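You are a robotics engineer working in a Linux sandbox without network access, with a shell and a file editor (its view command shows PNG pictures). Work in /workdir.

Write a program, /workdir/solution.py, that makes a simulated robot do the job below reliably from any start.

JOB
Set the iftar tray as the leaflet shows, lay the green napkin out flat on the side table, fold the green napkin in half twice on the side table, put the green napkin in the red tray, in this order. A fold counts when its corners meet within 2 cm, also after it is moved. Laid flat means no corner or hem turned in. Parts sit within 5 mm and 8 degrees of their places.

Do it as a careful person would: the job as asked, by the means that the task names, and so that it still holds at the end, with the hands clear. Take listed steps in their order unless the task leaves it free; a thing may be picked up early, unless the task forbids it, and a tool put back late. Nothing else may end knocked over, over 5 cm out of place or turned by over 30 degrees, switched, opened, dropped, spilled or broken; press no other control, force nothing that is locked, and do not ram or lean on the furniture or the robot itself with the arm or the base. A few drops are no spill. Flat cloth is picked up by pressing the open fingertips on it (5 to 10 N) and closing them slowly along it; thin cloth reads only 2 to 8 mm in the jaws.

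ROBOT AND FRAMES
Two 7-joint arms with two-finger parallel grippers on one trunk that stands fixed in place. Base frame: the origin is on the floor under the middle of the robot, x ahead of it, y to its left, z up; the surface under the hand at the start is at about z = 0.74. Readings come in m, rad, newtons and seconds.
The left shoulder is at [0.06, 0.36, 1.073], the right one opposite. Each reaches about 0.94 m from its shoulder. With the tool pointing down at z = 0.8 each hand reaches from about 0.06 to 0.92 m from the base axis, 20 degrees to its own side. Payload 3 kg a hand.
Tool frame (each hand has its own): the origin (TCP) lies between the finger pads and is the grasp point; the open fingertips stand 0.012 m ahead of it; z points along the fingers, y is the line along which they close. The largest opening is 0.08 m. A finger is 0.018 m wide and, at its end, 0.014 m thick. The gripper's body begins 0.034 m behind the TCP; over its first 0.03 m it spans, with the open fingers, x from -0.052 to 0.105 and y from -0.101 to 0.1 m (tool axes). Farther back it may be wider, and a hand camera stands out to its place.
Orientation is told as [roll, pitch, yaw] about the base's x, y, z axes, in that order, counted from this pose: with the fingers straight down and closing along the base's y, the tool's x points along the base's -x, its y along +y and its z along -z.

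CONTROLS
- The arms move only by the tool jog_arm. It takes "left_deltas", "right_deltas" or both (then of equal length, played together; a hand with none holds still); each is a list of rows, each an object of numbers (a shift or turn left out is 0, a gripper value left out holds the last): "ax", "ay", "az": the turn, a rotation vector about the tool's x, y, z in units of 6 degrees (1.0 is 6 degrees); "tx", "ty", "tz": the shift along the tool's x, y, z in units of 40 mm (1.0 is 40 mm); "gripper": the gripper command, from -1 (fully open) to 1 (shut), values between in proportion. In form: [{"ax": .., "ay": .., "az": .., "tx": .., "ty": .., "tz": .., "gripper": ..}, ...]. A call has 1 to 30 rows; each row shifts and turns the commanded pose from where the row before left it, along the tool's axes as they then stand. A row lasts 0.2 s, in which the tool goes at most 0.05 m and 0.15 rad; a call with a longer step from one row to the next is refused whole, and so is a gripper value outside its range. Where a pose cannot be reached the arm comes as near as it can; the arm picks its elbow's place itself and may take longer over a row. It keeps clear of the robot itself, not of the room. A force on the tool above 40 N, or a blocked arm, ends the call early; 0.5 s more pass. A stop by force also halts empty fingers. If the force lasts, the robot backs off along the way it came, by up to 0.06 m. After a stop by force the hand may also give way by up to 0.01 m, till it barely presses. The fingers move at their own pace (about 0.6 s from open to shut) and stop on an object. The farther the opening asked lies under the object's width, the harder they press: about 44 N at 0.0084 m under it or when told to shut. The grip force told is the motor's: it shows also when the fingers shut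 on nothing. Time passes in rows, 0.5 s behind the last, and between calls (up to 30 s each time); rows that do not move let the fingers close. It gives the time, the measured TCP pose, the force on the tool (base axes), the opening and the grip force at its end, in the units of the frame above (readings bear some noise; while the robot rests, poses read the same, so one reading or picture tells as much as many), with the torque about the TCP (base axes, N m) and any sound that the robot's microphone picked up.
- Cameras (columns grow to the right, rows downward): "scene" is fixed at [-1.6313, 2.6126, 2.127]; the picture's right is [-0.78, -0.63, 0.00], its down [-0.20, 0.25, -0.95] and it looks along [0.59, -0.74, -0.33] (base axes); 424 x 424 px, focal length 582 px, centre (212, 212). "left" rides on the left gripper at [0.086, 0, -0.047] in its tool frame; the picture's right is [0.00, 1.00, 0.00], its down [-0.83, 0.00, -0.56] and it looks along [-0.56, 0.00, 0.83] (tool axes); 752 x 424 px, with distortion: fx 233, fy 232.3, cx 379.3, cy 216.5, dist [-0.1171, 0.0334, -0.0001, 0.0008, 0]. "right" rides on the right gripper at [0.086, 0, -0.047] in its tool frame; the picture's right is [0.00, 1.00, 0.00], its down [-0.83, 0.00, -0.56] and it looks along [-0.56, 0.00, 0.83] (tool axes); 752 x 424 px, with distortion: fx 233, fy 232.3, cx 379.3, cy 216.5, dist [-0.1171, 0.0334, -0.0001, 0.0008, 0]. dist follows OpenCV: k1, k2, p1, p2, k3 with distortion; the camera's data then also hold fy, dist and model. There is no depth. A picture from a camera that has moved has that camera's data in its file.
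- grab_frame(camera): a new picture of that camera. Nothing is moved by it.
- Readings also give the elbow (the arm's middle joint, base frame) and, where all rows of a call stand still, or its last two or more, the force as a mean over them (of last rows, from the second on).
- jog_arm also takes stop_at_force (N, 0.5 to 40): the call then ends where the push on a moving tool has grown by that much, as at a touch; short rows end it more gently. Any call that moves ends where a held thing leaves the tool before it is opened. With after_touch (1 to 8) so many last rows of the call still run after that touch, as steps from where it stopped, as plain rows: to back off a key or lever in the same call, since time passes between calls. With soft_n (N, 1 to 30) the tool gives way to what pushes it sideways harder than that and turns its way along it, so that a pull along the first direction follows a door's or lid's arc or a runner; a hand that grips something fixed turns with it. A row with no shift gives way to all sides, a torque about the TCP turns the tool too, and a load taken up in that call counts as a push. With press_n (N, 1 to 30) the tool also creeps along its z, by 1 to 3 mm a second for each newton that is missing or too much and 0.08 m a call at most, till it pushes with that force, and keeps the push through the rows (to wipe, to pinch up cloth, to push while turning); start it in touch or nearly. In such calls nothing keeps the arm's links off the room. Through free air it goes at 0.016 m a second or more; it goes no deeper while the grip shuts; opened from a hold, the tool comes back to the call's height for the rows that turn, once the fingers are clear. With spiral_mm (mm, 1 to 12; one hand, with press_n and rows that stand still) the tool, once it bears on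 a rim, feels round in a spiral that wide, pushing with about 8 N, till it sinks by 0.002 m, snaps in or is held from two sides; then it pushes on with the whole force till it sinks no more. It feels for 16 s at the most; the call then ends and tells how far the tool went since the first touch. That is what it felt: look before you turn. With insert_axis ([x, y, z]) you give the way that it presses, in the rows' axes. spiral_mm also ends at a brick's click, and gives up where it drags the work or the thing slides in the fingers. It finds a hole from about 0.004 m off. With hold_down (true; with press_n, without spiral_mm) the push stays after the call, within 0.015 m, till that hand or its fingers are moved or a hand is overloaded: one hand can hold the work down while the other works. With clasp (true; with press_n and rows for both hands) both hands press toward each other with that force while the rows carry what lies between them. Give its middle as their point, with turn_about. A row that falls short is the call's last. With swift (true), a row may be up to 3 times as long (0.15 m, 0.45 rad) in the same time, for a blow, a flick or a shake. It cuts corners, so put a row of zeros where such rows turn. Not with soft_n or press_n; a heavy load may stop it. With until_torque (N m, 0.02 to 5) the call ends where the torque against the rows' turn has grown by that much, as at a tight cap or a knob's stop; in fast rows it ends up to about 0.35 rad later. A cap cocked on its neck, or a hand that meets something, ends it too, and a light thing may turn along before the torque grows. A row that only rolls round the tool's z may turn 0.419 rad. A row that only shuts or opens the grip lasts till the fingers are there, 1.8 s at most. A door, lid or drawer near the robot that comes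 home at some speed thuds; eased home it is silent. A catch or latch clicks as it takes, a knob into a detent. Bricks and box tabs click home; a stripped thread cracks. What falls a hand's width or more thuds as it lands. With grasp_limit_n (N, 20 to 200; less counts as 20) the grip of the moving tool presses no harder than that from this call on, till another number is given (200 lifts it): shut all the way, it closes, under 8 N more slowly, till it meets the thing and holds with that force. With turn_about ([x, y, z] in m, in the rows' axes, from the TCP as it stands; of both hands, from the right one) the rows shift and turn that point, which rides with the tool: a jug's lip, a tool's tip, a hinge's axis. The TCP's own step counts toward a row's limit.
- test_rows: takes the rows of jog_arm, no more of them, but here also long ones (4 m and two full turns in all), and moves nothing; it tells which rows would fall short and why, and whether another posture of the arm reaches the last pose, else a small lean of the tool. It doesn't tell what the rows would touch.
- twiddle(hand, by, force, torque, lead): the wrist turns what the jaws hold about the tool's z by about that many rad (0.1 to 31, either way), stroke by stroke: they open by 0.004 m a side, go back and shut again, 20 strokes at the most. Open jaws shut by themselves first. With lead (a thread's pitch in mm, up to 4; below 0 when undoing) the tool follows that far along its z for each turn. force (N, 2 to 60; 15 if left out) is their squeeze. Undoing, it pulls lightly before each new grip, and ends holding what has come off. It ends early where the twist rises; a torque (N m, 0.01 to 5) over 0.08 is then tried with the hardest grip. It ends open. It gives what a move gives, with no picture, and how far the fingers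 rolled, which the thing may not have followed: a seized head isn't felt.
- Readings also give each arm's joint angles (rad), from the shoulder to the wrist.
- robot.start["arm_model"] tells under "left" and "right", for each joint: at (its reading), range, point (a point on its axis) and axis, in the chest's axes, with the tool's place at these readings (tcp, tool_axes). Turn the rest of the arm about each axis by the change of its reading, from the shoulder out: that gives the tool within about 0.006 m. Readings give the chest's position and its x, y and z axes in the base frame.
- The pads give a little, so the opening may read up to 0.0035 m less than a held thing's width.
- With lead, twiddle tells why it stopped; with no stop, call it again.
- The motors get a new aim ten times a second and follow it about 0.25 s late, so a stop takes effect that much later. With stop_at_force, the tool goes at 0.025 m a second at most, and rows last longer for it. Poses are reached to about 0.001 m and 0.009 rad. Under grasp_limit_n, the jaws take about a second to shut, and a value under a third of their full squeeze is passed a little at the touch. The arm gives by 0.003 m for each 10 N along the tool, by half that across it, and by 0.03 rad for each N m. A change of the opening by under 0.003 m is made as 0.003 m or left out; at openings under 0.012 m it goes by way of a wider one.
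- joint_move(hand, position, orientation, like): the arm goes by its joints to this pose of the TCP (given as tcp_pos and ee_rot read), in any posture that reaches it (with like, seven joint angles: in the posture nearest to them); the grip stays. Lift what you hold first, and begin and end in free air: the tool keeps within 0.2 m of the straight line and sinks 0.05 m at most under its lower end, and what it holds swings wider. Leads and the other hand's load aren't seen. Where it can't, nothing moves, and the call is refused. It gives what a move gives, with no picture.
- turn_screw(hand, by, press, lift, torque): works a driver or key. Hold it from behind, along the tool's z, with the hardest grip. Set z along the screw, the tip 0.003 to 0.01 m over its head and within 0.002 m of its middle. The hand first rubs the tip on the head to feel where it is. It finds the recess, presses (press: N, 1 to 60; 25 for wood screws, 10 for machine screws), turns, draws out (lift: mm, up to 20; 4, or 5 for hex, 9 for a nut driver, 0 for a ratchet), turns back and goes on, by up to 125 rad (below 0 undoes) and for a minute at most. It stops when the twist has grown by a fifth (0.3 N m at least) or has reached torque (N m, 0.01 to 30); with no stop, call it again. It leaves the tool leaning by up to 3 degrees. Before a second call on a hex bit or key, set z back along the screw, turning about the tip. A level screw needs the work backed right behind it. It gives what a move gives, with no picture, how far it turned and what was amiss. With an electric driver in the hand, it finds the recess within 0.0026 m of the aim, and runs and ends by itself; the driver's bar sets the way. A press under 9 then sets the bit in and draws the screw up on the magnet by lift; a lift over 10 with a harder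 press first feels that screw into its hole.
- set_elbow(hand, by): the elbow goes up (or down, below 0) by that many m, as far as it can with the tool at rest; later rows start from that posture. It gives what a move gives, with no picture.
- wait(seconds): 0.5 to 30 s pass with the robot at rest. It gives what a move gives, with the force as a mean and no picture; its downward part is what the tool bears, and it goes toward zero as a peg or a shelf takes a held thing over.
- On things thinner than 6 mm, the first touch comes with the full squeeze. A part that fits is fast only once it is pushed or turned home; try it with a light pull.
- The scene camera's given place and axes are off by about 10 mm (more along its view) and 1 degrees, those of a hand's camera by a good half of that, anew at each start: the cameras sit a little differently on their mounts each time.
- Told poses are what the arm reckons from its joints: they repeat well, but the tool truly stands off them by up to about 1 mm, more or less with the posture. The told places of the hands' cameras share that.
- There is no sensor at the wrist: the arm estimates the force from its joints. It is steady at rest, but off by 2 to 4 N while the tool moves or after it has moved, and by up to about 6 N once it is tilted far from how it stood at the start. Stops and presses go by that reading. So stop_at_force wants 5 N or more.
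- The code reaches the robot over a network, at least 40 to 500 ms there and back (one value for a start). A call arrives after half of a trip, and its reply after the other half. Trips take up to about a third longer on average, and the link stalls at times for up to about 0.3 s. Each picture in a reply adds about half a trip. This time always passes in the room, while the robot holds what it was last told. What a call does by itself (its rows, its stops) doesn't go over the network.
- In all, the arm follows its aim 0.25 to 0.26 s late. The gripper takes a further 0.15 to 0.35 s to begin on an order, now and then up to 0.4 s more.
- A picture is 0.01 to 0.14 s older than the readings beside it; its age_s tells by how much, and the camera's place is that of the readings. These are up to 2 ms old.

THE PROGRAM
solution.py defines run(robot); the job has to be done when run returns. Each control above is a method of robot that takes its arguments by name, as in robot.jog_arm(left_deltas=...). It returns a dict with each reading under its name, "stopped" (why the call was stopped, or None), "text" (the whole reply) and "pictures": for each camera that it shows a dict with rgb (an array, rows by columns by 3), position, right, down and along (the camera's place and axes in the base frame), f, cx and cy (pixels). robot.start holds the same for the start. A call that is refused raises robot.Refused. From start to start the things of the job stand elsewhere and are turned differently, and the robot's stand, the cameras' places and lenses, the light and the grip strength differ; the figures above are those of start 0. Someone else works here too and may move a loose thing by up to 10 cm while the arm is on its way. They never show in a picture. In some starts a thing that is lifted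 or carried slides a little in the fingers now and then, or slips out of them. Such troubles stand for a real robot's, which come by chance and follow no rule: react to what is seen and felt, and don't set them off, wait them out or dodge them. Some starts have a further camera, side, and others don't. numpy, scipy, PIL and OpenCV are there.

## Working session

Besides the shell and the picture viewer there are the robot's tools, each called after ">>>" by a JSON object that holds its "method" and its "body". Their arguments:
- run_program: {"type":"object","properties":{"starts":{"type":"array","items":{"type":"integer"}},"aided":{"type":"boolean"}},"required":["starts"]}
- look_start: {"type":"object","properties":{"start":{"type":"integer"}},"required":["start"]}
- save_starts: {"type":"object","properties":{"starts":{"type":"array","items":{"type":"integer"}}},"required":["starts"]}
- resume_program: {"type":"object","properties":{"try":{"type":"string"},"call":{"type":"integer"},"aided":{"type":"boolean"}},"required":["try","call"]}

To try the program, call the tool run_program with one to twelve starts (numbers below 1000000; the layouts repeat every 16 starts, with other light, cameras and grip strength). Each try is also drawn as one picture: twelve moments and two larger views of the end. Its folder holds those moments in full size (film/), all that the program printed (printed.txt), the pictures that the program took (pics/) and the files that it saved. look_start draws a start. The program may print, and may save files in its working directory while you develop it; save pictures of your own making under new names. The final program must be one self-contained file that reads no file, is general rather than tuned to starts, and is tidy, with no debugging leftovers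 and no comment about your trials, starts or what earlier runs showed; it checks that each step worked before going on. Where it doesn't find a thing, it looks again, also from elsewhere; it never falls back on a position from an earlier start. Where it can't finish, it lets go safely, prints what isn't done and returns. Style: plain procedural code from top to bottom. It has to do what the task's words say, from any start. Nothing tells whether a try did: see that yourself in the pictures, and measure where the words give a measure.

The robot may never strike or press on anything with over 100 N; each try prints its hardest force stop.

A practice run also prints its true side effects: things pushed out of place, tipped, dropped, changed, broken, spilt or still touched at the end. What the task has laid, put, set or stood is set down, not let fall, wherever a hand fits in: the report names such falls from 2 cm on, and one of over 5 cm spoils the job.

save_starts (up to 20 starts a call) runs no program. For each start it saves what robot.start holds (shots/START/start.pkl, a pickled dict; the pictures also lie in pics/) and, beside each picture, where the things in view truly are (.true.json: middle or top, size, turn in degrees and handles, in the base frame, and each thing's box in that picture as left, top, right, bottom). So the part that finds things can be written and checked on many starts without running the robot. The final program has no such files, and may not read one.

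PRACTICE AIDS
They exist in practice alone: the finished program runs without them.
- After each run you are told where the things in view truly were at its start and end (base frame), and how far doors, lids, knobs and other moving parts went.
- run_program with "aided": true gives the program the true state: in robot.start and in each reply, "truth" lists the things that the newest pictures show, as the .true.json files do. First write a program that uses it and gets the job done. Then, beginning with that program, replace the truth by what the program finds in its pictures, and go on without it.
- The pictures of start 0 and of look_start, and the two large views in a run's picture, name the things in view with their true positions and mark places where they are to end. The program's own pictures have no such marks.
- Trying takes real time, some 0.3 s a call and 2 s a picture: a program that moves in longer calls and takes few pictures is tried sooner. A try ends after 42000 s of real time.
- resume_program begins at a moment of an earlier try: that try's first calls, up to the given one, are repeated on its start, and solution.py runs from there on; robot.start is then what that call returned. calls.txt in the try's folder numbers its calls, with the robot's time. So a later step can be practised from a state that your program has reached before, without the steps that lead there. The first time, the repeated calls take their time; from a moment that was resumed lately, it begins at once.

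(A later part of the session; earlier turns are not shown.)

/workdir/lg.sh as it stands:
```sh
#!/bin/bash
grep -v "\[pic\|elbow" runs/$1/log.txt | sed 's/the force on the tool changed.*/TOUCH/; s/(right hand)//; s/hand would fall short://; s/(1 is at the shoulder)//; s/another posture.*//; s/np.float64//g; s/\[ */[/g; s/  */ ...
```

```bash
cd /workdir; for d in runs/094_start*; do echo "== ${d##*_}"; grep -E "^  F |broke|EXC|FLAT|area" $d/log.txt | sed 's/np.float64//g; s/\[ */[/g; s/  */ /g; s/, /,/g; s/area \([0-9.]*\) .*flat \(.\) folded \(.\) TRUE open/AREA \1 F\2\3/; s/ mid .*//' | cut -c1-90 | grep -v "F start\|F hung\|F let" | tr '\n' ';' | sed 's/; F /; /g'; echo; done
```

```text
== start49
 AREA 0.357 F00 0.36 top 0.79 dist [70,105,139,145,212,236]; AREA 0.980 F10 1.0 top 0.745 dist [303,303,303,307,425,434];FLAT 114; shear -7 way -179 move [98,-6]; lift L [25,-4,2] R [31,-2,1] wid [302,304]; A L [3,-5,0] R [3,-4,0] wid [305,306]; B L [2,-5,0] R [2,-4,0] wid [304,305]; shaken L [21,-4,4] R [9,0,3] wid [302,306]; C L [2,-5,0] R [2,-3,1] wid [304,306]; swung [[-9,-3,2],[2,8,4],[1,-4,1]] max 15; over [[-8,-3,2],[3,8,4],[2,-3,1]] max 15; fold2 [[-8,-3,2],[2,9,4],[2,-3,1]] max 15; AREA 0.247 F01 0.27 top 0.757 dist [3,8,10,10,12,15]; hang [[-10,-15,-4],[-4,-16,3],[-2,-10,-3]] max 18; brush [[-8,-4,-1],[1,-16,-1],[0,0,-1]] max 16; in [[-10,-4,-1],[-2,-9,-2],[0,1,-1]] max 10; tray [[-10,-4,-1],[-2,-9,-2],[0,1,-1]] max 10; AREA 0.246 F01 0.27 top 0.76 dist [1,9,9,10,10,10];
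== start53
 AREA 0.264 F00 0.28 top 0.789 dist [41,46,65,129,158,164]; AREA 0.981 F10 1.0 top 0.753 dist [296,297,303,304,422,426];FLAT 113; shear -4 way -176 move [154,-56]; lift L [37,-2,4] R [31,6,10] wid [296,305]; A L [1,-4,1] R [-6,5,13] wid [296,305]; B L [1,-4,1] R [-7,5,13] wid [297,306]; shaken L [27,-3,7] R [24,5,13] wid [297,305]; C L [0,-4,1] R [-8,6,13] wid [297,307]; swung [[-8,-1,5],[6,10,5],[-2,3,6]] max 17; over [[-7,-2,5],[6,10,5],[-1,3,6]] max 17; fold2 [[-7,-1,5],[6,10,5],[-2,3,7]] max 17; AREA 0.248 F01 0.26 top 0.758 dist [6,7,8,10,12,17]; hang [[-8,-12,-3],[2,-18,4],[-6,-12,0]] max 18; brush [[-5,-4,-2],[-1,-15,-2],[-2,-2,-2]] max 15; in [[-4,-3,-2],[4,-9,-2],[-1,-2,-2]] max 10; tray [[-5,-3,-2],[3,-9,-2],[-2,-2,-2]] max 10; AREA 0.238 F01 0.26 top 0.759 dist [3,3,6,8,9,10];
== start54
 AREA 0.283 F00 0.29 top 0.795 dist [56,81,101,126,171,186]; AREA 0.441 F00 0.45 top 0.767 dist [68,179,216,224,250,378]; AREA 0.213 F00 0.24 top 0.779 dist [37,104,186,188,287,290];broke the right hand missed the side corner; AREA 0.260 F00 0.28 top 0.787 dist [64,81,140,147,183,262]; AREA 0.962 F00 0.96 top 0.75 dist [287,292,298,303,400,434];
== start55
 AREA 0.347 F00 0.36 top 0.798 dist [74,126,152,186,197,250]; AREA 0.959 F10 0.96 top 0.747 dist [298,302,302,306,417,437];FLAT 112; shear -21 way -180 move [117,20]; lift L [25,-9,-1] R [38,-17,3] wid [304,296]; A L [3,-10,1] R [0,-16,0] wid [306,300]; B L [3,-10,1] R [-1,-15,0] wid [304,299]; shaken L [15,-9,2] R [23,-15,6] wid [306,300]; C L [3,-10,1] R [-1,-14,0] wid [306,302]; swung [[-4,12,2],[2,3,1],[-1,-14,0]] max 26; over [[-4,12,2],[2,2,1],[-1,-14,0]] max 26; fold2 [[-4,12,2],[2,3,1],[-1,-14,0]] max 26; AREA 0.255 F01 0.27 top 0.762 dist [3,10,12,14,17,26]; hang [[3,-27,15],[14,-24,21],[3,-26,-14]] max 36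; brush [[-7,-24,-3],[8,-38,-3],[-1,8,-3]] max 47; in [[-7,-21,-4],[8,-29,-4],[-4,11,-4]] max 42; tray [[-6,-21,-4],[9,-29,-4],[-3,11,-4]] max 42; AREA 0.270 F00 0.29 top 0.762 dist [12,17,21,30,32,42];
== start56
 AREA 0.278 F00 0.29 top 0.789 dist [46,70,89,131,170,188]; AREA 0.976 F10 0.99 top 0.747 dist [301,302,304,306,426,431];FLAT 115; shear -5 way 180 move [97,4]; lift L [22,0,2] R [7,4,2] wid [298,302]; A L [0,-1,0] R [1,0,1] wid [303,304]; shaken L [15,0,4] R [1,5,5] wid [298,303]; C L [1,-1,0] R [1,1,0] wid [302,304]; B L [2,-2,0] R [2,1,0] wid [301,304]; swung [[-4,-1,2],[4,7,3],[0,-1,1]] max 11; over [[-4,-1,2],[4,7,3],[0,-1,1]] max 11; fold2 [[-4,-1,2],[4,7,3],[0,-1,1]] max 11; AREA 0.248 F01 0.27 top 0.756 dist [1,4,4,8,9,11]; hang [[-4,-11,-3],[5,-14,5],[-1,-10,-4]] max 15; brush [[-2,-2,-1],[0,-17,-1],[-1,2,0]] max 18; in [[-3,-6,-1],[3,-14,-2],[-1,-2,-1]] max 14; tray [[-4,-5,-1],[3,-12,-2],[-1,0,-1]] max 12; AREA 0.240 F01 0.26 top 0.761 dist [1,4,6,9,12,12];
== start57
 AREA 0.290 F00 0.3 top 0.798 dist [57,63,72,134,186,198];travel broke off: a pose is out of reach.; AREA 0.976 F10 0.99 top 0.75 dist [296,303,305,305,423,431];FLAT 112; shear -9 way -176 move [140,-7]; lift L [13,-4,4] R [22,-1,3] wid [302,304]; A L [1,-4,0] R [1,-4,1] wid [305,305]; B L [1,-5,0] R [0,-3,1] wid [304,306]; shaken L [19,-1,5] R [5,0,5] wid [303,304]; C L [1,-3,0] R [0,-3,1] wid [306,306];travel broke off: a pose is out of reach.; swung [[-2,20,2],[3,10,3],[0,-3,1]] max 23; over [[-2,18,2],[3,8,2],[0,-3,1]] max 21; fold2 [[-2,18,2],[2,8,2],[0,-3,1]] max 21; AREA 0.245 F01 0.27 top 0.759 dist [3,8,10,11,18,21]; hang [[-20,-18,-11],[3,-24,5],[-6,-14,-8]] max 29; brush [[-17,4,0],[1,-18,0],[-3,4,0]] max 28; in [[-18,6,0],[3,-11,0],[-3,4,0]] max 26; tray [[-18,6,0],[3,-11,0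],[-3,4,0]] max 26; AREA 0.238 F01 0.27 top 0.763 dist [5,11,14,16,18,26];
== start58
 AREA 0.303 F00 0.32 top 0.786 dist [57,77,84,129,196,206];broke a corner slipped out; AREA 0.319 F00 0.31 top 0.795 dist [17,121,133,153,154,253]; AREA 0.973 F10 0.97 top 0.753 dist [298,300,303,307,426,428];FLAT 226; shear -3 way 177 move [137,-29]; lift L [8,0,-3] R [28,-3,2] wid [305,304]; A L [8,-2,0] R [5,-3,0] wid [307,306]; shaken L [4,1,-1] R [6,-2,6] wid [307,304]; C L [6,0,0] R [5,-2,0] wid [308,306]; B L [5,0,1] R [4,-2,0] wid [307,305];broke a pose is out of reach;trail_down broke off: a pose is out of reach.;move broke off: a pose is out of reach.;broke a pose is out of reach;move broke off: a pose is out of reach.;move broke off: a pose is out of reach.;move broke off: a pose is out of reach.;travel broke off: a pose is out of reach.; AREA 0.491 F00 0.51 top 0.755 dist [4,5,304,305,306,307];
== start59
 AREA 0.332 F00 0.33 top 0.793 dist [28,79,83,149,202,214]; AREA 0.901 F00 0.91 top 0.763 dist [258,302,305,305,401,425];broke the right hand missed the side corner; AREA 0.266 F00 0.28 top 0.79 dist [62,69,113,136,193,202]; AREA 0.914 F00 0.91 top 0.759 dist [232,295,296,300,365,425]; AREA 0.948 F10 0.95 top 0.754 dist [289,295,295,301,415,420];FLAT 505; shear -12 way -175 move [127,4]; lift L [26,-12,-26] R [30,-21,-1] wid [303,295]; A L [26,-13,-4] R [2,-18,0] wid [306,302]; B L [28,-14,-5] R [3,-19,0] wid [305,301]; shaken L [6,-13,-22] R [22,-22,3] wid [305,297]; C L [26,-13,-5] R [-1,-19,0] wid [306,301]; swung [[-2,9,3],[-16,-16,1],[-2,-20,0]] max 29; over [[-3,8,3],[-16,-17,1],[-2,-20,0]] max 28; fold2 [[-2,8,3],[-15,-16,1],[-2,-20,0]] max 28; AREA 0.253 F01 0.26 top 0.759 dist [8,13,20,21,27,28]; hang [[-1,-33,-15],[-4,-40,-13],[7,-28,-23]] max 42; brush [[-8,13,-4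],[-11,6,-5],[1,23,-4]] max 22; in [[-10,10,-6],[-8,6,-9],[-5,18,-4]] max 18; tray [[-10,11,-5],[-7,7,-8],[-5,18,-3]] max 18; AREA 0.251 F01 0.27 top 0.766 dist [5,8,12,13,15,18];
== start60
 AREA 0.361 F00 0.38 top 0.795 dist [70,128,175,190,198,260]; AREA 0.992 F10 1.0 top 0.746 dist [303,304,304,305,429,431];FLAT 115; shear -7 way -176 move [103,-31]; lift L [17,-1,4] R [14,2,5] wid [302,305]; A L [2,-3,0] R [-1,0,0] wid [304,307]; shaken L [20,-3,6] R [9,1,7] wid [301,305]; C L [2,-3,0] R [-2,0,1] wid [304,307]; B L [3,-3,0] R [-2,-1,0] wid [303,305]; swung [[-2,19,2],[7,4,0],[-3,0,0]] max 19; over [[-3,18,2],[7,4,0],[-3,-1,0]] max 19; fold2 [[-2,18,2],[7,4,0],[-3,-1,0]] max 19; AREA 0.246 F01 0.26 top 0.764 dist [3,8,11,16,18,19]; hang [[-12,-21,-12],[-1,-22,-4],[-4,-12,-6]] max 27; brush [[-11,7,-2],[3,-10,-2],[-5,3,0]] max 21; in [[-12,6,-2],[3,-7,-2],[-6,3,0]] max 19; tray [[-12,7,-2],[3,-6,-2],[-6,3,0]] max 19; AREA 0.241 F01 0.27 top 0.764 dist [6,6,8,12,14,19];
== start62
 AREA 0.357 F00 0.37 top 0.794 dist [76,128,145,189,198,256]; AREA 0.970 F10 0.99 top 0.75 dist [295,302,305,306,418,435];FLAT 112; shear -18 way -179 move [105,16]; lift L [21,-7,0] R [28,-15,3] wid [306,298]; A L [3,-10,1] R [0,-16,0] wid [307,301]; shaken L [17,-8,2] R [16,-14,4] wid [306,300]; C L [3,-9,1] R [0,-15,0] wid [306,300]; B L [2,-8,1] R [1,-14,0] wid [305,299]; swung [[-26,71,1],[4,-2,1],[0,-15,0]] max 89; over [[-28,70,1],[5,-4,1],[1,-15,0]] max 89; fold2 [[-28,70,1],[5,-4,1],[1,-15,0]] max 89; AREA 0.258 F01 0.27 top 0.757 dist [6,11,15,75,81,89]; hang [[-3,-24,-1],[14,-20,1],[4,-12,-10]] max 24; brush [[-10,1,-2],[10,-10,-2],[3,8,-2]] max 22; in [[-11,4,-2],[8,-5,-2],[2,7,-2]] max 20; tray [[-11,4,-2],[8,-5,-2],[2,7,-2]] max 20; AREA 0.247 F01 0.27 top 0.764 dist [7,9,11,13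,13,20];
== start63
 AREA 0.382 F00 0.39 top 0.787 dist [70,152,165,186,216,241];broke the right hand missed the side corner; AREA 0.272 F00 0.27 top 0.779 dist [35,47,74,155,192,203]; AREA 0.842 F00 0.83 top 0.758 dist [212,239,280,302,347,388]; AREA 0.980 F10 0.99 top 0.755 dist [287,292,295,302,396,434];FLAT 390; shear -26 way -179 move [102,-9]; lift L [12,-15,-1] R [18,-13,-4] wid [293,295]; A L [5,-8,0] R [3,-12,0] wid [305,301]; B L [5,-7,0] R [2,-11,0] wid [304,300]; shaken L [8,-15,1] R [9,-10,-1] wid [292,297]; C L [4,-8,0] R [2,-12,0] wid [305,301]; swung [[-1,1,5],[5,-2,7],[0,-12,1]] max 13; over [[-1,1,5],[5,-2,7],[1,-12,1]] max 13; fold2 [[-1,1,5],[5,-2,7],[1,-12,1]] max 13; AREA 0.260 F01 0.27 top 0.759 dist [5,7,8,12,12,13]; hang [[5,-31,1],[13,-31,-2],[7,-15,-12]] max 33; brush [[4,-4,-11],[18,-18,-11],[10,5,-10]] max 27; in [[2,-2,-11],[16,-9,-11],[8,8,-8]] max 21; tray [[2,-2,-11],[16,-8,-11],[8,9,-8]] max 21; AREA 0.254 F01 0.27 top 0.764 dist [11,12,14,15,19,21];
== start68
 AREA 0.305 F00 0.31 top 0.793 dist [58,70,83,136,192,205]; AREA 0.983 F10 0.98 top 0.748 dist [302,303,304,305,424,434];FLAT 115; shear -10 way -179 move [99,17]; lift L [14,-5,3] R [3,1,4] wid [299,305]; A L [2,-6,0] R [1,-3,1] wid [303,306]; shaken L [25,-3,5] R [9,2,6] wid [301,306]; C L [1,-5,0] R [-1,-2,0] wid [303,306]; B L [1,-5,0] R [1,-2,1] wid [303,306]; swung [[-4,1,2],[9,11,4],[1,-2,1]] max 16; over [[-4,1,2],[8,11,4],[0,-2,1]] max 15; fold2 [[-4,1,2],[8,11,4],[1,-2,1]] max 15; AREA 0.254 F01 0.26 top 0.757 dist [2,4,5,14,15,15]; hang [[-5,-9,-3],[2,-16,3],[-5,-7,-4]] max 16; brush [[0,-6,0],[6,-20,0],[-2,1,0]] max 22; in [[-2,-4,-1],[7,-10,-2],[-1,1,0]] max 14; tray [[-2,-3,-1],[7,-10,-2],[-1,1,0]] max 14; AREA 0.242 F01 0.26 top 0.76 dist [1,3,4,11,12,14];
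```

```bash
cd /workdir; wc -l src/*.py; cat src/j_cloth.py
```

```text
   218 src/a_motion.py
    91 src/b_camera.py
   124 src/c_tray.py
   268 src/d_room.py
   305 src/e_parts.py
   382 src/f_setting.py
   130 src/h_napkin.py
   139 src/i_air.py
   401 src/j_cloth.py
    16 src/k_run.py
  2074 total


# ---------------------------------------------------------------- handling cloth

NAPKIN_TURNS = 30     # how often the napkin is looked at and worked on, at most
PINCH_GAP = 0.04
PINCH_Z = TABLE_Z + TIP + 0.005
TOWARD_ROBOT = direction(180)
LEFTWARD = direction(90)
# Stances of a pair of hands: the yaw against their way and the pitch, of the left and of the right one.
FACING = ((90, -25), (-90, -12))
FACING_FLIPPED = ((-90, 25), (-90, -12))
ALIKE = ((-90, 0), (-90, 0))
# Ways of drawing hanging cloth down onto the table: distance still to go, height, and the hands' roll.
FLAT_LAY = ((0.29, 0.32, 20), (0.25, 0.28, 20), (0.12, 0.13, 20), (0.03, 0.045, 20), (0.0, 0.03, 20))
HALF_LAY = ((0.23, 0.18, 25), (0.22, 0.15, 25), (0.18, 0.138, 25), (0.145, 0.128, 25), (0.1, 0.11, 25),
            (0.055, 0.08, 20), (0.02, 0.045, 12), (0.0, 0.028, 5))
# The folded napkin's way: part of the way to the tray and height; then distance beyond the middle of its place, and height.
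BRUSH = ((0.15, 0.885), (0.35, 0.868), (0.55, 0.85), (0.75, 0.82), (1, 0.805))
OVER_RIM = ((-0.08, 0.805), (-0.03, 0.785), (0.03, 0.775), (0.048, 0.774))


def holds_cloth(hand):
    return 0.0011 < gap(hand) < 0.012


def shut_on_cloth(hand):
    jog({hand: [{"gripper": grip_value(0.022)}, {"gripper": 1.0}, {}]}, grasp_limit_n=200)
    return holds_cloth(hand)


def hover(hand, place, axes):
    """Bring the open fingers over a place on the napkin, and make sure that it still lies under both."""
    travel(hand, (place + 0.05 * UP, axes), 0.86, PINCH_GAP)
    view = look(hand)
    tips = [raised(place[:2] + side * 0.027 * axes[:2, 1] + 0.007 * circle(8), place[2] - TIP) for side in (1, -1)]
    require(sample(cloth_pixels(view), project(view, tips)).mean(1).min() > 0.8, "the napkin is no longer where it was seen")


def pinch(poses):
    """Press the open fingertips on the cloth, close them along it and lift a little."""
    for hand in poses:
        hover(hand, *poses[hand])
    follow({hand: [(place + rise * UP, axes) for rise in (0.012, 0.005, 0.0)] for hand, (place, axes) in poses.items()}, step=0.015)
    closing = [{"gripper": grip_value(opening)} for opening in (0.033, 0.026, 0.019, 0.012, 0.0)]
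    jog({hand: [{}] * 4 + closing + [{}] for hand in poses}, press_n=7, grasp_limit_n=200)
    follow({hand: [(place + 0.02 * UP, axes)] for hand, (place, axes) in poses.items()}, step=0.007)
    require(all(holds_cloth(hand) for hand in poses), "the pinch took no cloth")


def rolled(axes, way, roll):
    """The axes with the wrist leaned along way."""
    return turn(np.cross(UP, at(way, 0)), roll) @ axes


def pair(middle, way, span, z, stance, roll=0.0):
    """Poses of both hands, span apart on a line across way."""
    return {hand: (at(middle - side * left_of(way) * span / 2, z), rolled(attitude(heading(way) + yaw, pitch), way, roll))
            for hand, side, (yaw, pitch) in zip(HANDS, (1, -1), stance)}


def laying(end, span, stance, profile):
    """The steps of both hands along a profile, with less roll where an upright hand's wrist would have to bend back too far."""
    steps = []
    for back, height, most in profile:
        for roll in np.linspace(most, 0, 11):
            poses = pair(end - back * TOWARD_ROBOT, TOWARD_ROBOT, span, TABLE_Z + height, stance, roll)
            if stance != ALIKE or all(wrist_of(hand, *poses[hand])[2] > -17 for hand in HANDS):
                break
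        steps.append(poses)
    return steps


def free_around(points):
    """How far these places on the table keep from its edges, the tray and the leaflet."""
    front, left = S["table"]
    beyond = np.vstack([np.abs(within(S["tray"], points)) - TRAY_HALF, np.abs(within(S["leaflet"], points) - [0, 0.1]) - [0.215, 0.1]])
    apart = np.linalg.norm(np.maximum(beyond, 0), axis=1) + np.minimum(beyond.max(1), 0)
    return min(points[:, 0].min() - front, left - points[:, 1].max(), apart.min())


def best_end(width, span, stance, profile):
    """Where beside the tray a lay of cloth of this width should end, to leave cloth and arms the most room."""
    swept = np.array(list(itertools.product(np.linspace(0, profile[0][0] + 0.01, 7), np.linspace(-width / 2, width / 2, 7))))

    def room(end):
        steps = laying(end, span, stance, (profile[0], profile[-1])) + [pair(end + [0.05, 0], TOWARD_ROBOT, 0.24, PINCH_Z, ALIKE)]
        reach = min(reach_margin(hand, *poses[hand]) for poses in steps for hand in HANDS)
        return min(free_around(end + swept), reach + 0.015, 0.04) + 0.1 * reach - 0.05 * end[1]

    def passes_tray(end):
        low = np.linspace(profile[-1], np.add(profile[-1], (0.18, 0, 0)), 7)
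        return all(clearance(*poses["right"], PINCH_GAP) > 0.008 for poses in laying(end, span + 0.04, stance, low))

    ends = sorted(plan_grid([0.25, S["tray"][1] + 0.2], [0.46, S["tray"][1] + 0.46], 0.0125).reshape(-1, 2), key=room, reverse=True)
    return next(filter(passes_tray, ends), ends[0])


def flat_end():
    return best_end(0.32, 0.267, FACING, FLAT_LAY)


def let_go(hand, opening, shift):
    """Open the fingers a little, draw them off the cloth by shift, and rise."""
    set_fingers(hand, opening)
    place, axes = pose(hand)
    follow({hand: [(place + at(shift, 0.03), axes), (place + at(shift, 0.05), axes), in_reach(hand, at(place, 0.96), axes)]}, step=0.025)


# ---------------------------------------------------------------- spreading the napkin

HANGING = np.array([0.5, 0.18])       # where both hands can work on the napkin in the air
HANGING_Z = 1.36
WING_GAP = 0.038
# Where to pinch it first: from a corner along the hem and inward, and what that is worth.
PINCH_SPOTS = ((0.057, 0.027, 0), (0.044, 0.027, -0.04), (0.057, 0.057, -0.15), (0.087, 0.027, -0.15), (0.087, 0.057, -0.3))


def watching(aside):
    """The right hand's pose for looking at the hanging napkin, so many degrees round it."""
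    return at(HANGING + 0.2 * direction(aside - 81), 1.12), attitude(100 + aside, -65)


def grips_on(hand, napkin):
    """Poses in which the hand can pinch the napkin near a corner, with both fingertips well on the cloth and off the tray's rim.

    Places where one layer lies flat come first, those that have been tried before come late."""
    spots = []
    for rank, (corner, diagonal) in enumerate(corners_of(napkin)):
        for (along, inward, worth), side in itertools.product(PINCH_SPOTS, (1, -1)):
            hem, across = direction(diagonal - 45 * side), direction(diagonal + 45 * side)
            xy = corner + along * hem + inward * across
            tips = xy + np.outer([-0.027, 0.027], hem)
            in_tray = (np.abs(within(S["tray"], tips)) < TRAY_HALF - 0.025).all()
            if min(depth_in(napkin, tip) for tip in tips) > 0.013 and (in_tray or free_around(tips) > 0.025):
                worth += evenness(napkin, xy, heading(hem)) - 0.22 * min(rank, 2) - 0.2 * tries_near(xy)
                spots.append((worth, at(xy, PINCH_Z + in_tray * (TRAY_Z - TABLE_Z)), heading(across)))
    for _, place, yaw in sorted(spots, key=lambda spot: -spot[0]):
        for pitch, more in itertools.product((0, -12, 12, -22, 22), (0, 180)):
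            axes = attitude(yaw + more, pitch)
            if reach_margin(hand, place, axes) > 0.005 and clearance(place, axes, PINCH_GAP) > 0.008:
                yield place, axes


def lift_napkin(hand, napkin):
    """Pinch the napkin and lift it till it hangs. Tells whether this hand had room for that."""
    place, axes = next(grips_on(hand, napkin), (None, None))
    if place is None:
        return False
    S["tried"].append(place[:2])
    park(other(hand))
    pinch({hand: (place, axes)})
    clear = place[:2] + 0.4 * (napkin["middle"] - place[:2])
    follow({hand: [in_reach(hand, at(clear, 0.95), axes), in_reach(hand, at(clear, 1.15), attitude(60 if hand == "right" else -60, -30))]})
    require(holds_cloth(hand), "the napkin slipped out")
    return True


def fingers_up(twist, pitch=-160):
    return axes_of([twist, *angles_of("left", attitude(-110, pitch))[1:]])


def take_lowest_corner():
    """Take the hanging napkin's lowest corner with the left hand, and let it hang from that."""
    follow({"right": [(at(HANGING, 1.28), attitude(60, -45)), (at(HANGING, 1.55), attitude(60, -70))]})
    beside, below = at(HANGING + [0.06, 0.2], 1.2), at(HANGING + [0.05, 0.045], 1.165)
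    follow({"left": [(beside + [-0.05, 0.1, 0], attitude(-110, -50)), (beside, attitude(-110, -100))]}, opening=MAX_GAP)
    views = [look("left")]
    for twist in (-170, -110, -50, 10):
        move("left", below + 0.07 * at(unit(fingers_up(twist)[:2, 0]), 0), fingers_up(twist))
        views.append(look("left"))
    found = lowest_tip(views, pose("right")[0] + [0.02, 0.02, 0])
    require(found and found[0][2] < 1.38, "no corner of the napkin hangs free")
    tip, way, plane = found
    lower = max(tip[2] - 1.27, 0) * UP
    move("right", pose("right")[0] - lower, step=0.02)
    tip, span = tip - lower, min(np.linalg.norm(pose("right")[0] + lower - tip) - 0.03, 0.25)
    twist = min(range(-140, 40, 3), key=lambda a: abs(fingers_up(a)[:2, 1] @ direction(plane)))
    follow({"left": [(tip - 0.045 * UP, fingers_up(twist)), (tip + 0.02 * way, fingers_up(twist))]}, step=0.03)
    require(shut_on_cloth("left"), "the left hand missed the corner")
    level = pose("right")[1]
    middle = at(HANGING, 1.33)
    follow({"left": [(middle + span * np.array([0, 0.48, -0.24]), fingers_up(twist, -90)), (middle + [0, 0.48 * span, 0], attitude(-65))],
            "right": [(middle + span * np.array([0, -0.24, 0.4]), level), (middle - [0, 0.52 * span, 0], level)]}, step=0.03)
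    set_fingers("right", MAX_GAP)
    move("right", middle - [0, 0.21, 0])
    swing_to("right", *watching(0), like=[0.6, 0.02, -0.2, 2.14, 1.28, 1.19, -2.06])


def turn_and_watch():
    """Turn the hanging napkin before the right camera. Gives the views as if the camera had gone round it."""
    views = []
    for yaw, aside in np.linspace((-215, 25), (85, -25), 15):
        follow(by_hand([{"left": (at(HANGING, HANGING_Z), attitude(yaw)), "right": watching(aside)}] * (3 if views else 16)))
        view = look("right")
        clear_pixels(view)
        back = turn(UP, -angles_of("left", pose("left")[1])[0])
        views.append(dict(view, tool=(back @ (view["tool"][0] - pose("left")[0]), back @ view["tool"][1])))
    return views


def wing_grasps(views):
    """Ways to take a side corner: cost, the left hand's yaw for it and its yaw once the hem is uncurled, the corner and its wing."""
    hull = hull_of(views, [-0.12, -0.12, -0.34], [0.12, 0.12, -0.2], 0.008)
    for worth, corner, wing in side_corners(views):
        sense = np.sign(np.cross(wing, corner)[2])
        flipped, curl = divmod((sense * heading(-wing) - 45) % 360, 180)
        uncurled = 90 if flipped else -90
        beside = np.vstack([corner, hull[np.abs(hull[:, 2] - corner[2] - 0.016) < 0.025]])
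        for askew, twisted in itertools.product(range(-40, 41, 5), (0, -360, 360)):
            yaw = uncurled + 10 - sense * (curl + 45) + askew + twisted
            jut = ((corner - beside)[:, :2] @ direction(100 - yaw)).max()
            if worth > 0.2 and -220 <= yaw <= 88:
                cost = max(jut - 0.012, 0) / 0.04 + (askew / 70) ** 2 + abs(twisted) / 600 - min(worth, 0.8)
                yield cost, yaw, np.clip(uncurled + twisted, -90, 90), corner, wing


def take_side_corner():
    """Take a corner next to the one that the left hand holds with the right hand. Gives the left yaw that uncurls the hem."""
    for _ in range(2):
        grasps = list(wing_grasps(turn_and_watch()))
        require(grasps, "no side corner of the napkin hangs free")
        _, yaw, uncurled, corner, wing = min(grasps, key=lambda grasp: grasp[0])
        follow(by_hand([{"left": (at(HANGING, HANGING_Z), attitude(yaw)), "right": watching(0)}] * 12))
        place = pose("left")[0] + turn(UP, yaw) @ (corner + 0.015 * wing - 0.016 * unit(corner))
        axes = attitude(100, -100)
        before = place - 0.08 * at(direction(100 + wrap(heading(wing) + yaw - 100) / 2), 0)
        move("right", before, axes, opening=WING_GAP)
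        move("right", place, axes, step=0.02)
        if shut_on_cloth("right"):
            return uncurled
        follow({"right": [(before, axes), watching(0)]}, opening=MAX_GAP)
    raise RuntimeError("the right hand missed the side corner")


def lay_flat(uncurled):
    """Stretch the hem between the two hands, and draw the napkin down onto the table behind it."""
    (top, axes), low = pose("left"), pose("right")[0]
    span, yaw = np.linalg.norm(top - low), angles_of("left", axes)[0]
    steps, end, stance = [], flat_end(), FACING if uncurled < 0 else FACING_FLIPPED
    for part in np.linspace(0, 1, 7)[1:]:
        middle = (1 - part) * (top + low) / 2 + part * np.array([0.54, end[1], 1.14])
        half = unit((1 - part) * unit(top - low) + [0, part, 0]) * span / 2
        steps.append({"left": (middle + half, axes_of([yaw + part * (uncurled - yaw), -25 * part, 0])),
                      "right": (middle - half, attitude(100 - 10 * part, -100 + 88 * part))})
    follow(by_hand(steps))
    require(all(holds_cloth(hand) for hand in HANDS), "a corner slipped out")
    follow(by_hand(laying(end, span, stance, FLAT_LAY)), step=0.023)
    jog({hand: [{"gripper": grip_value(0.06)}] for hand in HANDS})
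    follow(by_hand(laying(end, span + 0.05, stance, ((-0.015, 0.06, 20), (-0.015, 0.08, 20), (0.05, 0.14, 0), (0.05, 0.24, 0)))), step=0.03)


def trail_down(hand):
    """Lay the napkin that hangs from this hand on the table, its lowest corner trailing where the right hand reaches it, and let go."""
    axes = attitude(-60) if hand == "left" else attitude(60, -10)
    start, end = flat_end() + [[0.17, -0.07], [0.03, 0.08 if hand == "left" else 0]]
    if pose(hand)[0][2] > 0.95:
        profile = ((0, 1.2), (0, 1.12), (0.47, 0.92), (0.87, 0.79), (1, 0.768))
        path = [in_reach(hand, at(start + part * (end - start), z), axes) for part, z in profile]
        if not feasible({hand: path}):
            swing_to(hand, *path[0])
        follow({hand: path}, step=0.04)
    else:
        move(hand, at(pose(hand)[0], 0.775), step=0.025)
    let_go(hand, 0.06, 0.015 * unit(end - start))


def spread(napkin):
    """Lay the napkin out flat, or else bring it where the right hand can take it."""
    if lift_napkin("right", napkin):
        take_lowest_corner()
        lay_flat(take_side_corner())
    else:
        require(lift_napkin("left", napkin), "there is no room to pinch the napkin")
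        trail_down("left")


# ---------------------------------------------------------------- folding the napkin, and putting it in the tray

def fold_line(napkin):
    """Middle, way and span for a pair of hands on the napkin's middle line."""
    edge, way, width = edge_toward(napkin, TOWARD_ROBOT)
    left, right = halfway(napkin, edge - way * width / 2 + np.outer([-0.12, 0.12], left_of(way)), way)
    return (left + right) / 2, left_of(unit(left - right)), np.linalg.norm(left - right)


def fold_once(napkin):
    """Pinch the middle line, lift it till both halves hang together, and lay them down."""
    middle, way, span = fold_line(napkin)
    end = best_end(0.31, span, ALIKE, HALF_LAY)
    pinch(pair(middle, way, span, PINCH_Z, ALIKE))
    follow(by_hand([pair(middle, way, span, 0.92, ALIKE, 10)] + laying(end, span, ALIKE, HALF_LAY)), step=0.023)
    require(all(holds_cloth(hand) for hand in HANDS), "the fold slipped out")


def fold_again():
    """Carry the left hand's end of the folded edge in an arc over the napkin, to where the right hand let go of the other."""
    middle, radius = (pose("left")[0] + pose("right")[0]) / 2, np.linalg.norm(pose("left")[0] - pose("right")[0]) / 2
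    let_go("right", 0.02, 0.004 * TOWARD_ROBOT)
    park("right")
    path = []
    for angle in range(10, 181, 10):
        rise = np.interp(angle, [0, 30, 80, 140, 180], [0, 0.053, 0.08, 0.045, 0])
        path.append((middle + at(np.sqrt(radius ** 2 - rise ** 2) * direction(90 - angle), rise), attitude(90 - angle)))
    follow({"left": path}, step=0.02)
    let_go("left", 0.02, 0.004 * TOWARD_ROBOT)


def slide_over_edge(napkin):
    """Press the fingertips on the folded napkin and slide it till the crease of its second fold juts over the table's edge."""
    edge, outward, width = edge_toward(napkin, LEFTWARD)
    start = edge - outward * width / 2
    goal = np.array([np.clip(start[0], 0.45, 0.55), S["table"][1] + 0.03 - width / 2])
    path = [(at(start + part * (goal - start), PINCH_Z), attitude(-45 + part * (90 - heading(outward)))) for part in np.linspace(0, 1, 16)]
    hover("left", *path[0])
    move("left", *path[0], step=0.015)
    require(not jog({"left": [{}] * 5 + [row_between(a, b) for a, b in zip(path, path[1:])]}, press_n=7), "the napkin did not slide")
    let_go("left", PINCH_GAP, (0, 0))


def take_crease():
    """Raise the jutting crease on one finger, take all its layers by their faces, and lift the napkin till it hangs."""
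    x = pose("left")[0][0]

    def beside(out, z, roll=75):
        return np.array([x, S["table"][1] + out, z]), rolled(attitude(0), LEFTWARD, roll)

    follow({"left": [beside(0.06, 0.85)]}, opening=0.07)
    follow({"left": [beside(0.06, 0.733), beside(0.009, 0.733), beside(0.011, 0.772)]}, step=0.015)
    jog({"left": [{"gripper": grip_value(opening)} for opening in (0.055, 0.04)]})
    require(shut_on_cloth("left"), "the fingers missed the crease")
    follow({"left": [beside(0.0, 0.82, 50), beside(-0.04, 0.87, 20), beside(-0.08, 0.92, 0)]}, step=0.024)


def way_into_tray(start):
    """Poses that draw the hanging napkin along the table and over the rim into the tray's free end, clear of the parts; and their way."""
    way = min((direction(S["tray"][2] + more) for more in (0, 90, 180)), key=lambda w: w[1])
    for aside, roll in itertools.product((0, -0.01, -0.018), (15, 5)):
        middle = placed(S["tray"], FREE_END + [aside, -0.003])
        places = [at(start + part * (middle - 0.2 * way - start), z) for part, z in BRUSH]
        places += [at(middle + along * way, z) for along, z in OVER_RIM]
        path = [in_reach("left", place, rolled(attitude(heading(way) + 90), way, roll)) for place in places]
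        if min(clearance(place + ahead * at(way, 0), axes, 0.02, ("tray",)) for place, axes in path for ahead in (0, 0.012)) > 0.008:
            return path, way
    raise RuntimeError("the hand finds no way into the tray")


def put_in_tray(napkin):
    """Take the folded napkin by its crease and draw it into the tray: the drag keeps its layers together."""
    slide_over_edge(napkin)
    take_crease()
    path, way = way_into_tray(pose("left")[0][:2])
    follow({"left": path}, step=0.02)
    let_go("left", 0.02, 0.012 * way)


def free_the_hands():
    """After a step on the napkin broke off: put down what is held, and take both hands away."""
    holding = [hand for hand in HANDS if holds_cloth(hand)]
    if len(holding) == 2 and pose("left")[0][2] < 0.95:
        attempt(follow, {hand: [(at(pose(hand)[0], 0.78), pose(hand)[1])] for hand in HANDS}, step=0.025)
        holding = []
    empty = [hand for hand in HANDS if hand not in holding[:1]]
    for hand in empty:
        if pose(hand)[0][2] < 0.765:
            attempt(move, hand, at(pose(hand)[0], 0.77), step=0.015)
        set_fingers(hand, 0.05)
    attempt(follow, {hand: [(pose(hand)[0] - 0.06 * pose(hand)[1][:, 2], pose(hand)[1])] for hand in empty})
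    for hand in empty:
        attempt(park, hand)
    for hand in holding[:1]:
        attempt(trail_down, hand)


def see_to_napkin(done):
    """Look at the napkin and do what comes next with it, till it lies folded in the tray. Keeps account in done."""
    mishaps, middle = 0, flat_end() + [0.13, -0.05]
    for _ in range(NAPKIN_TURNS):
        try:
            park("right")
            napkin = see_napkin(middle)
            middle = flat_end() + [0.13, 0]
            done -= {FOLD}
            if LAY in done and lies_folded(napkin) and mishaps < 3:
                done.add(FOLD)
                if (np.abs(within(S["tray"], napkin["outline"])) < TRAY_HALF).all():
                    done.add(PUT)
                    return
                put_in_tray(napkin)
                middle = placed(S["tray"], FREE_END)
            elif lies_flat(napkin) and mishaps < 3:
                done.add(LAY)
                fold_once(napkin)
                fold_again()
            else:
                mishaps = 0
                spread(napkin)
        except (RuntimeError, S["robot"].Refused) as trouble:
            print(f"A step with the napkin broke off: {trouble}.")
            mishaps += 1
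            free_the_hands()
```

```bash
cd /workdir; cat src/h_napkin.py src/k_run.py
```

```text
# ---------------------------------------------------------------- seeing the napkin

NAPKIN = 0.30
CHECK = 0.0294        # from stripe to stripe of its pattern; a stripe runs along each hem
STRIPE_OFF = 0.0045   # the middle stripe runs this far to one side of the middle
CLOTH_CELL = 0.001


def napkin_in(view, middle, z):
    """The napkin's outline (counter-clockwise from above) and the plan it was taken from, or None."""
    grid = plan_grid(middle - 0.36, middle + 0.36, CLOTH_CELL)
    rgb, valid = plan_of(view, grid, z)
    red, green, blue = np.moveaxis(cv2.GaussianBlur(rgb, (0, 0), 0.8), -1, 0)
    greenness = (green - red) / (green + 15)
    plain = np.median(greenness[valid & (np.abs(greenness) < 0.2)])
    mask = ((greenness > plain + 0.12) & (green > blue) & valid).astype(np.uint8)
    mask &= cv2.dilate(cv2.erode((greenness > plain + 0.22).astype(np.uint8), np.ones((5, 5))), np.ones((41, 41)))
    mask = cv2.morphologyEx(mask, cv2.MORPH_OPEN, np.ones((3, 3)))
    mask = cv2.morphologyEx(mask, cv2.MORPH_CLOSE, cv2.getStructuringElement(cv2.MORPH_ELLIPSE, (21, 21)))
    contour = max(cv2.findContours(mask, cv2.RETR_EXTERNAL, cv2.CHAIN_APPROX_NONE)[0], key=cv2.contourArea, default=None)
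    if contour is None or cv2.contourArea(contour) * CLOTH_CELL ** 2 < 0.004:
        return None
    filled = cv2.fillPoly(np.zeros_like(mask), [contour], 1)
    outline = grid[contour[:, 0, 1], contour[:, 0, 0]]
    if cv2.contourArea(outline.astype(np.float32), oriented=True) < 0:
        outline = outline[::-1]
    hidden = cv2.erode(valid.astype(np.uint8), np.ones((7, 7)), borderValue=0) == 0
    return {"outline": outline, "middle": grid[filled > 0].mean(0), "area": filled.sum() * CLOTH_CELL ** 2,
            "whole": not (hidden & (filled > 0)).any(), "origin": grid[0, 0], "light": np.log(rgb[..., 0] + 20)}


def light_at(napkin, grid):
    return sample(napkin["light"], ((grid - napkin["origin"]) / CLOTH_CELL)[..., ::-1])


def weave_at(napkin, xy):
    """The checked pattern round xy as a complex number: its clearness, and four times its heading."""
    light = cv2.GaussianBlur(light_at(napkin, xy + plan_grid([-0.02, -0.02], [0.02, 0.02], CLOTH_CELL)), (0, 0), 1.2)
    slope = np.gradient(light, axis=0) + 1j * np.gradient(light, axis=1)
    return (np.abs(slope) ** 2 * np.exp(4j * np.angle(slope))).sum() / ((np.abs(slope) ** 2).sum() + 1e-9)


def evenness(napkin, xy, along):
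    """How plainly the checks show under a pinch at xy that closes along this heading: about 0.9 where one layer lies flat."""
    patch = plan_grid([-1.5 * CHECK, -CHECK / 2], [1.5 * CHECK, CHECK / 2], CLOTH_CELL)
    light = ndimage.gaussian_filter(light_at(napkin, placed(np.r_[xy, along], patch)), 1.5)
    waves = (light - light.mean())[..., None] * np.exp(2j * np.pi * patch / CHECK)
    return np.abs(waves.mean((0, 1))).sum() / (light.std() + 1e-6)


def depth_in(napkin, xy):
    """How far xy lies inside the outline."""
    return cv2.pointPolygonTest(napkin["outline"].astype(np.float32), tuple(map(float, xy)), True)


def corners_of(napkin):
    """Tips of the outline, those most like a flat corner first, each with the heading of its diagonal."""
    outline, tips = napkin["outline"], []
    for i in range(0, len(outline), 2):
        sides = unit(outline[(i + 40) % len(outline)] - outline[i]), unit(outline[i - 40] - outline[i])
        inward = left_of(unit(sides[0] - sides[1]))
        if inward @ sides[0] > 0.3:
            weave = -weave_at(napkin, outline[i] + 0.04 * inward) * np.exp(-4j * np.radians(heading(inward)))
            tips.append((inward @ sides[0], weave, outline[i], heading(inward) + np.angle(weave, deg=True) / 4))
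    tips = [tip for tip in tips if all(tip[0] >= other[0] or np.linalg.norm(tip[2] - other[2]) > 0.03 for other in tips)]
    return [tip[2:] for tip in sorted(tips, key=lambda tip: abs(tip[0] - 0.7) - tip[1].real)]


def rectangle_of(napkin):
    """The least rectangle round the outline: its frame, its sides, and how far the outline stays from its corners."""
    centre, sides, angle = cv2.minAreaRect((napkin["outline"] / CLOTH_CELL).astype(np.float32))
    frame, sides = np.r_[np.array(centre) * CLOTH_CELL, angle], np.array(sides) * CLOTH_CELL
    if sides[0] < sides[1]:
        frame[2], sides = angle - 90, sides[::-1]
    corners = placed(frame, np.array([[1, 1], [-1, 1], [-1, -1], [1, -1]]) * sides / 2)
    return frame, sides, np.linalg.norm(napkin["outline"][:, None] - corners, axis=2).min(0)


def bluntness(napkin):
    """The width of the bluntest corner just behind its tip: a corner that is turned in ends broad."""
    local = within(rectangle_of(napkin)[0] + [0, 0, 45], napkin["outline"])
    return max(np.ptp(across[along > along.max() - 0.004]) for along, across in (local.T, -local.T, local.T[::-1], -local.T[::-1]))


def lies_flat(napkin):
    _, sides, missing = rectangle_of(napkin)
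    return sides.min() > NAPKIN - 0.008 and missing.max() < 0.022 and napkin["area"] > 0.94 * NAPKIN ** 2 and bluntness(napkin) < 0.032


def lies_folded(napkin):
    """Whether the napkin fills a square of half its side: layers that do not meet would make it larger or cut its corners."""
    _, sides, missing = rectangle_of(napkin)
    return np.abs(sides - NAPKIN / 2).max() < 0.011 and missing.max() < 0.015


def edge_toward(napkin, way):
    """The middle of the napkin's side that faces this way, its outward direction, and how far off the other side is."""
    frame, sides, _ = rectangle_of(napkin)
    quarter = round((heading(way) - frame[2]) / 90)
    outward = direction(frame[2] + 90 * quarter)
    return frame[:2] + outward * sides[quarter % 2] / 2, outward, sides[quarter % 2]


def halfway(napkin, ends, way):
    """The napkin's middle on the lines along way through both ends, from its outline and its middle stripe."""
    strip = plan_grid([-1.5 * CHECK, -0.008], [1.5 * CHECK, 0.008], CLOTH_CELL)
    middles, stripes = [], []
    for xy in ends:
        local = within(np.r_[xy, heading(way)], napkin["outline"])
        hems = local[np.abs(local[:, 1]) < 0.004, 0]
        middles.append(xy + (hems.min() + hems.max()) / 2 * way)
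        light = light_at(napkin, placed(np.r_[middles[-1], heading(way)], strip)).mean(1)
        stripes.append(np.angle((light - light.mean()) @ np.exp(2j * np.pi * strip[:, 0, 0] / CHECK)) * CHECK / (2 * np.pi))
    return middles + np.outer(stripes - np.sign(sum(stripes)) * STRIPE_OFF, way)


def see_napkin(middle):
    """Look down on the napkin with the left camera, from new places until it is wholly in the picture."""
    napkin, axes = None, attitude(-90, 18)
    for aside in ([0, 0], [0, 0.15], [0.15, 0], [-0.15, 0], [0, -0.15], [0, -0.3]):
        spot = napkin["middle"] if napkin else middle + aside
        camera = at(np.clip(spot, [0.36, -0.3], [0.62, 0.7]) + 0.04 * axes[:2, 0], 1.1)
        travel("left", in_reach("left", camera - axes @ CAMERA_PLACE, axes), 0.9)
        napkin = napkin_in(look("left"), spot, surface_z(spot) + 0.002)
        if napkin and napkin["whole"]:
            break
    require(napkin, "the napkin is not to be seen")
    return napkin


# ---------------------------------------------------------------- the job

def run(robot):
    S.clear()
    S.update(robot=robot, reading=robot.start, mount={hand: np.zeros(6) for hand in HANDS},
             obstacles={}, wall=-1.0, table=(0.0, 1.0), held=None, loose=[], set=[], tried=[], margin=0.004)
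    done = set()
    if any(attempt(look_round) for _ in range(3)) and set_tray():
        done.add(SET)
        see_to_napkin(done)
        for hand in HANDS:
            attempt(park, hand)
    for step in (SET, LAY, FOLD, PUT):
        print(f"{'Done' if step in done else 'NOT done'}: {step}.")
```

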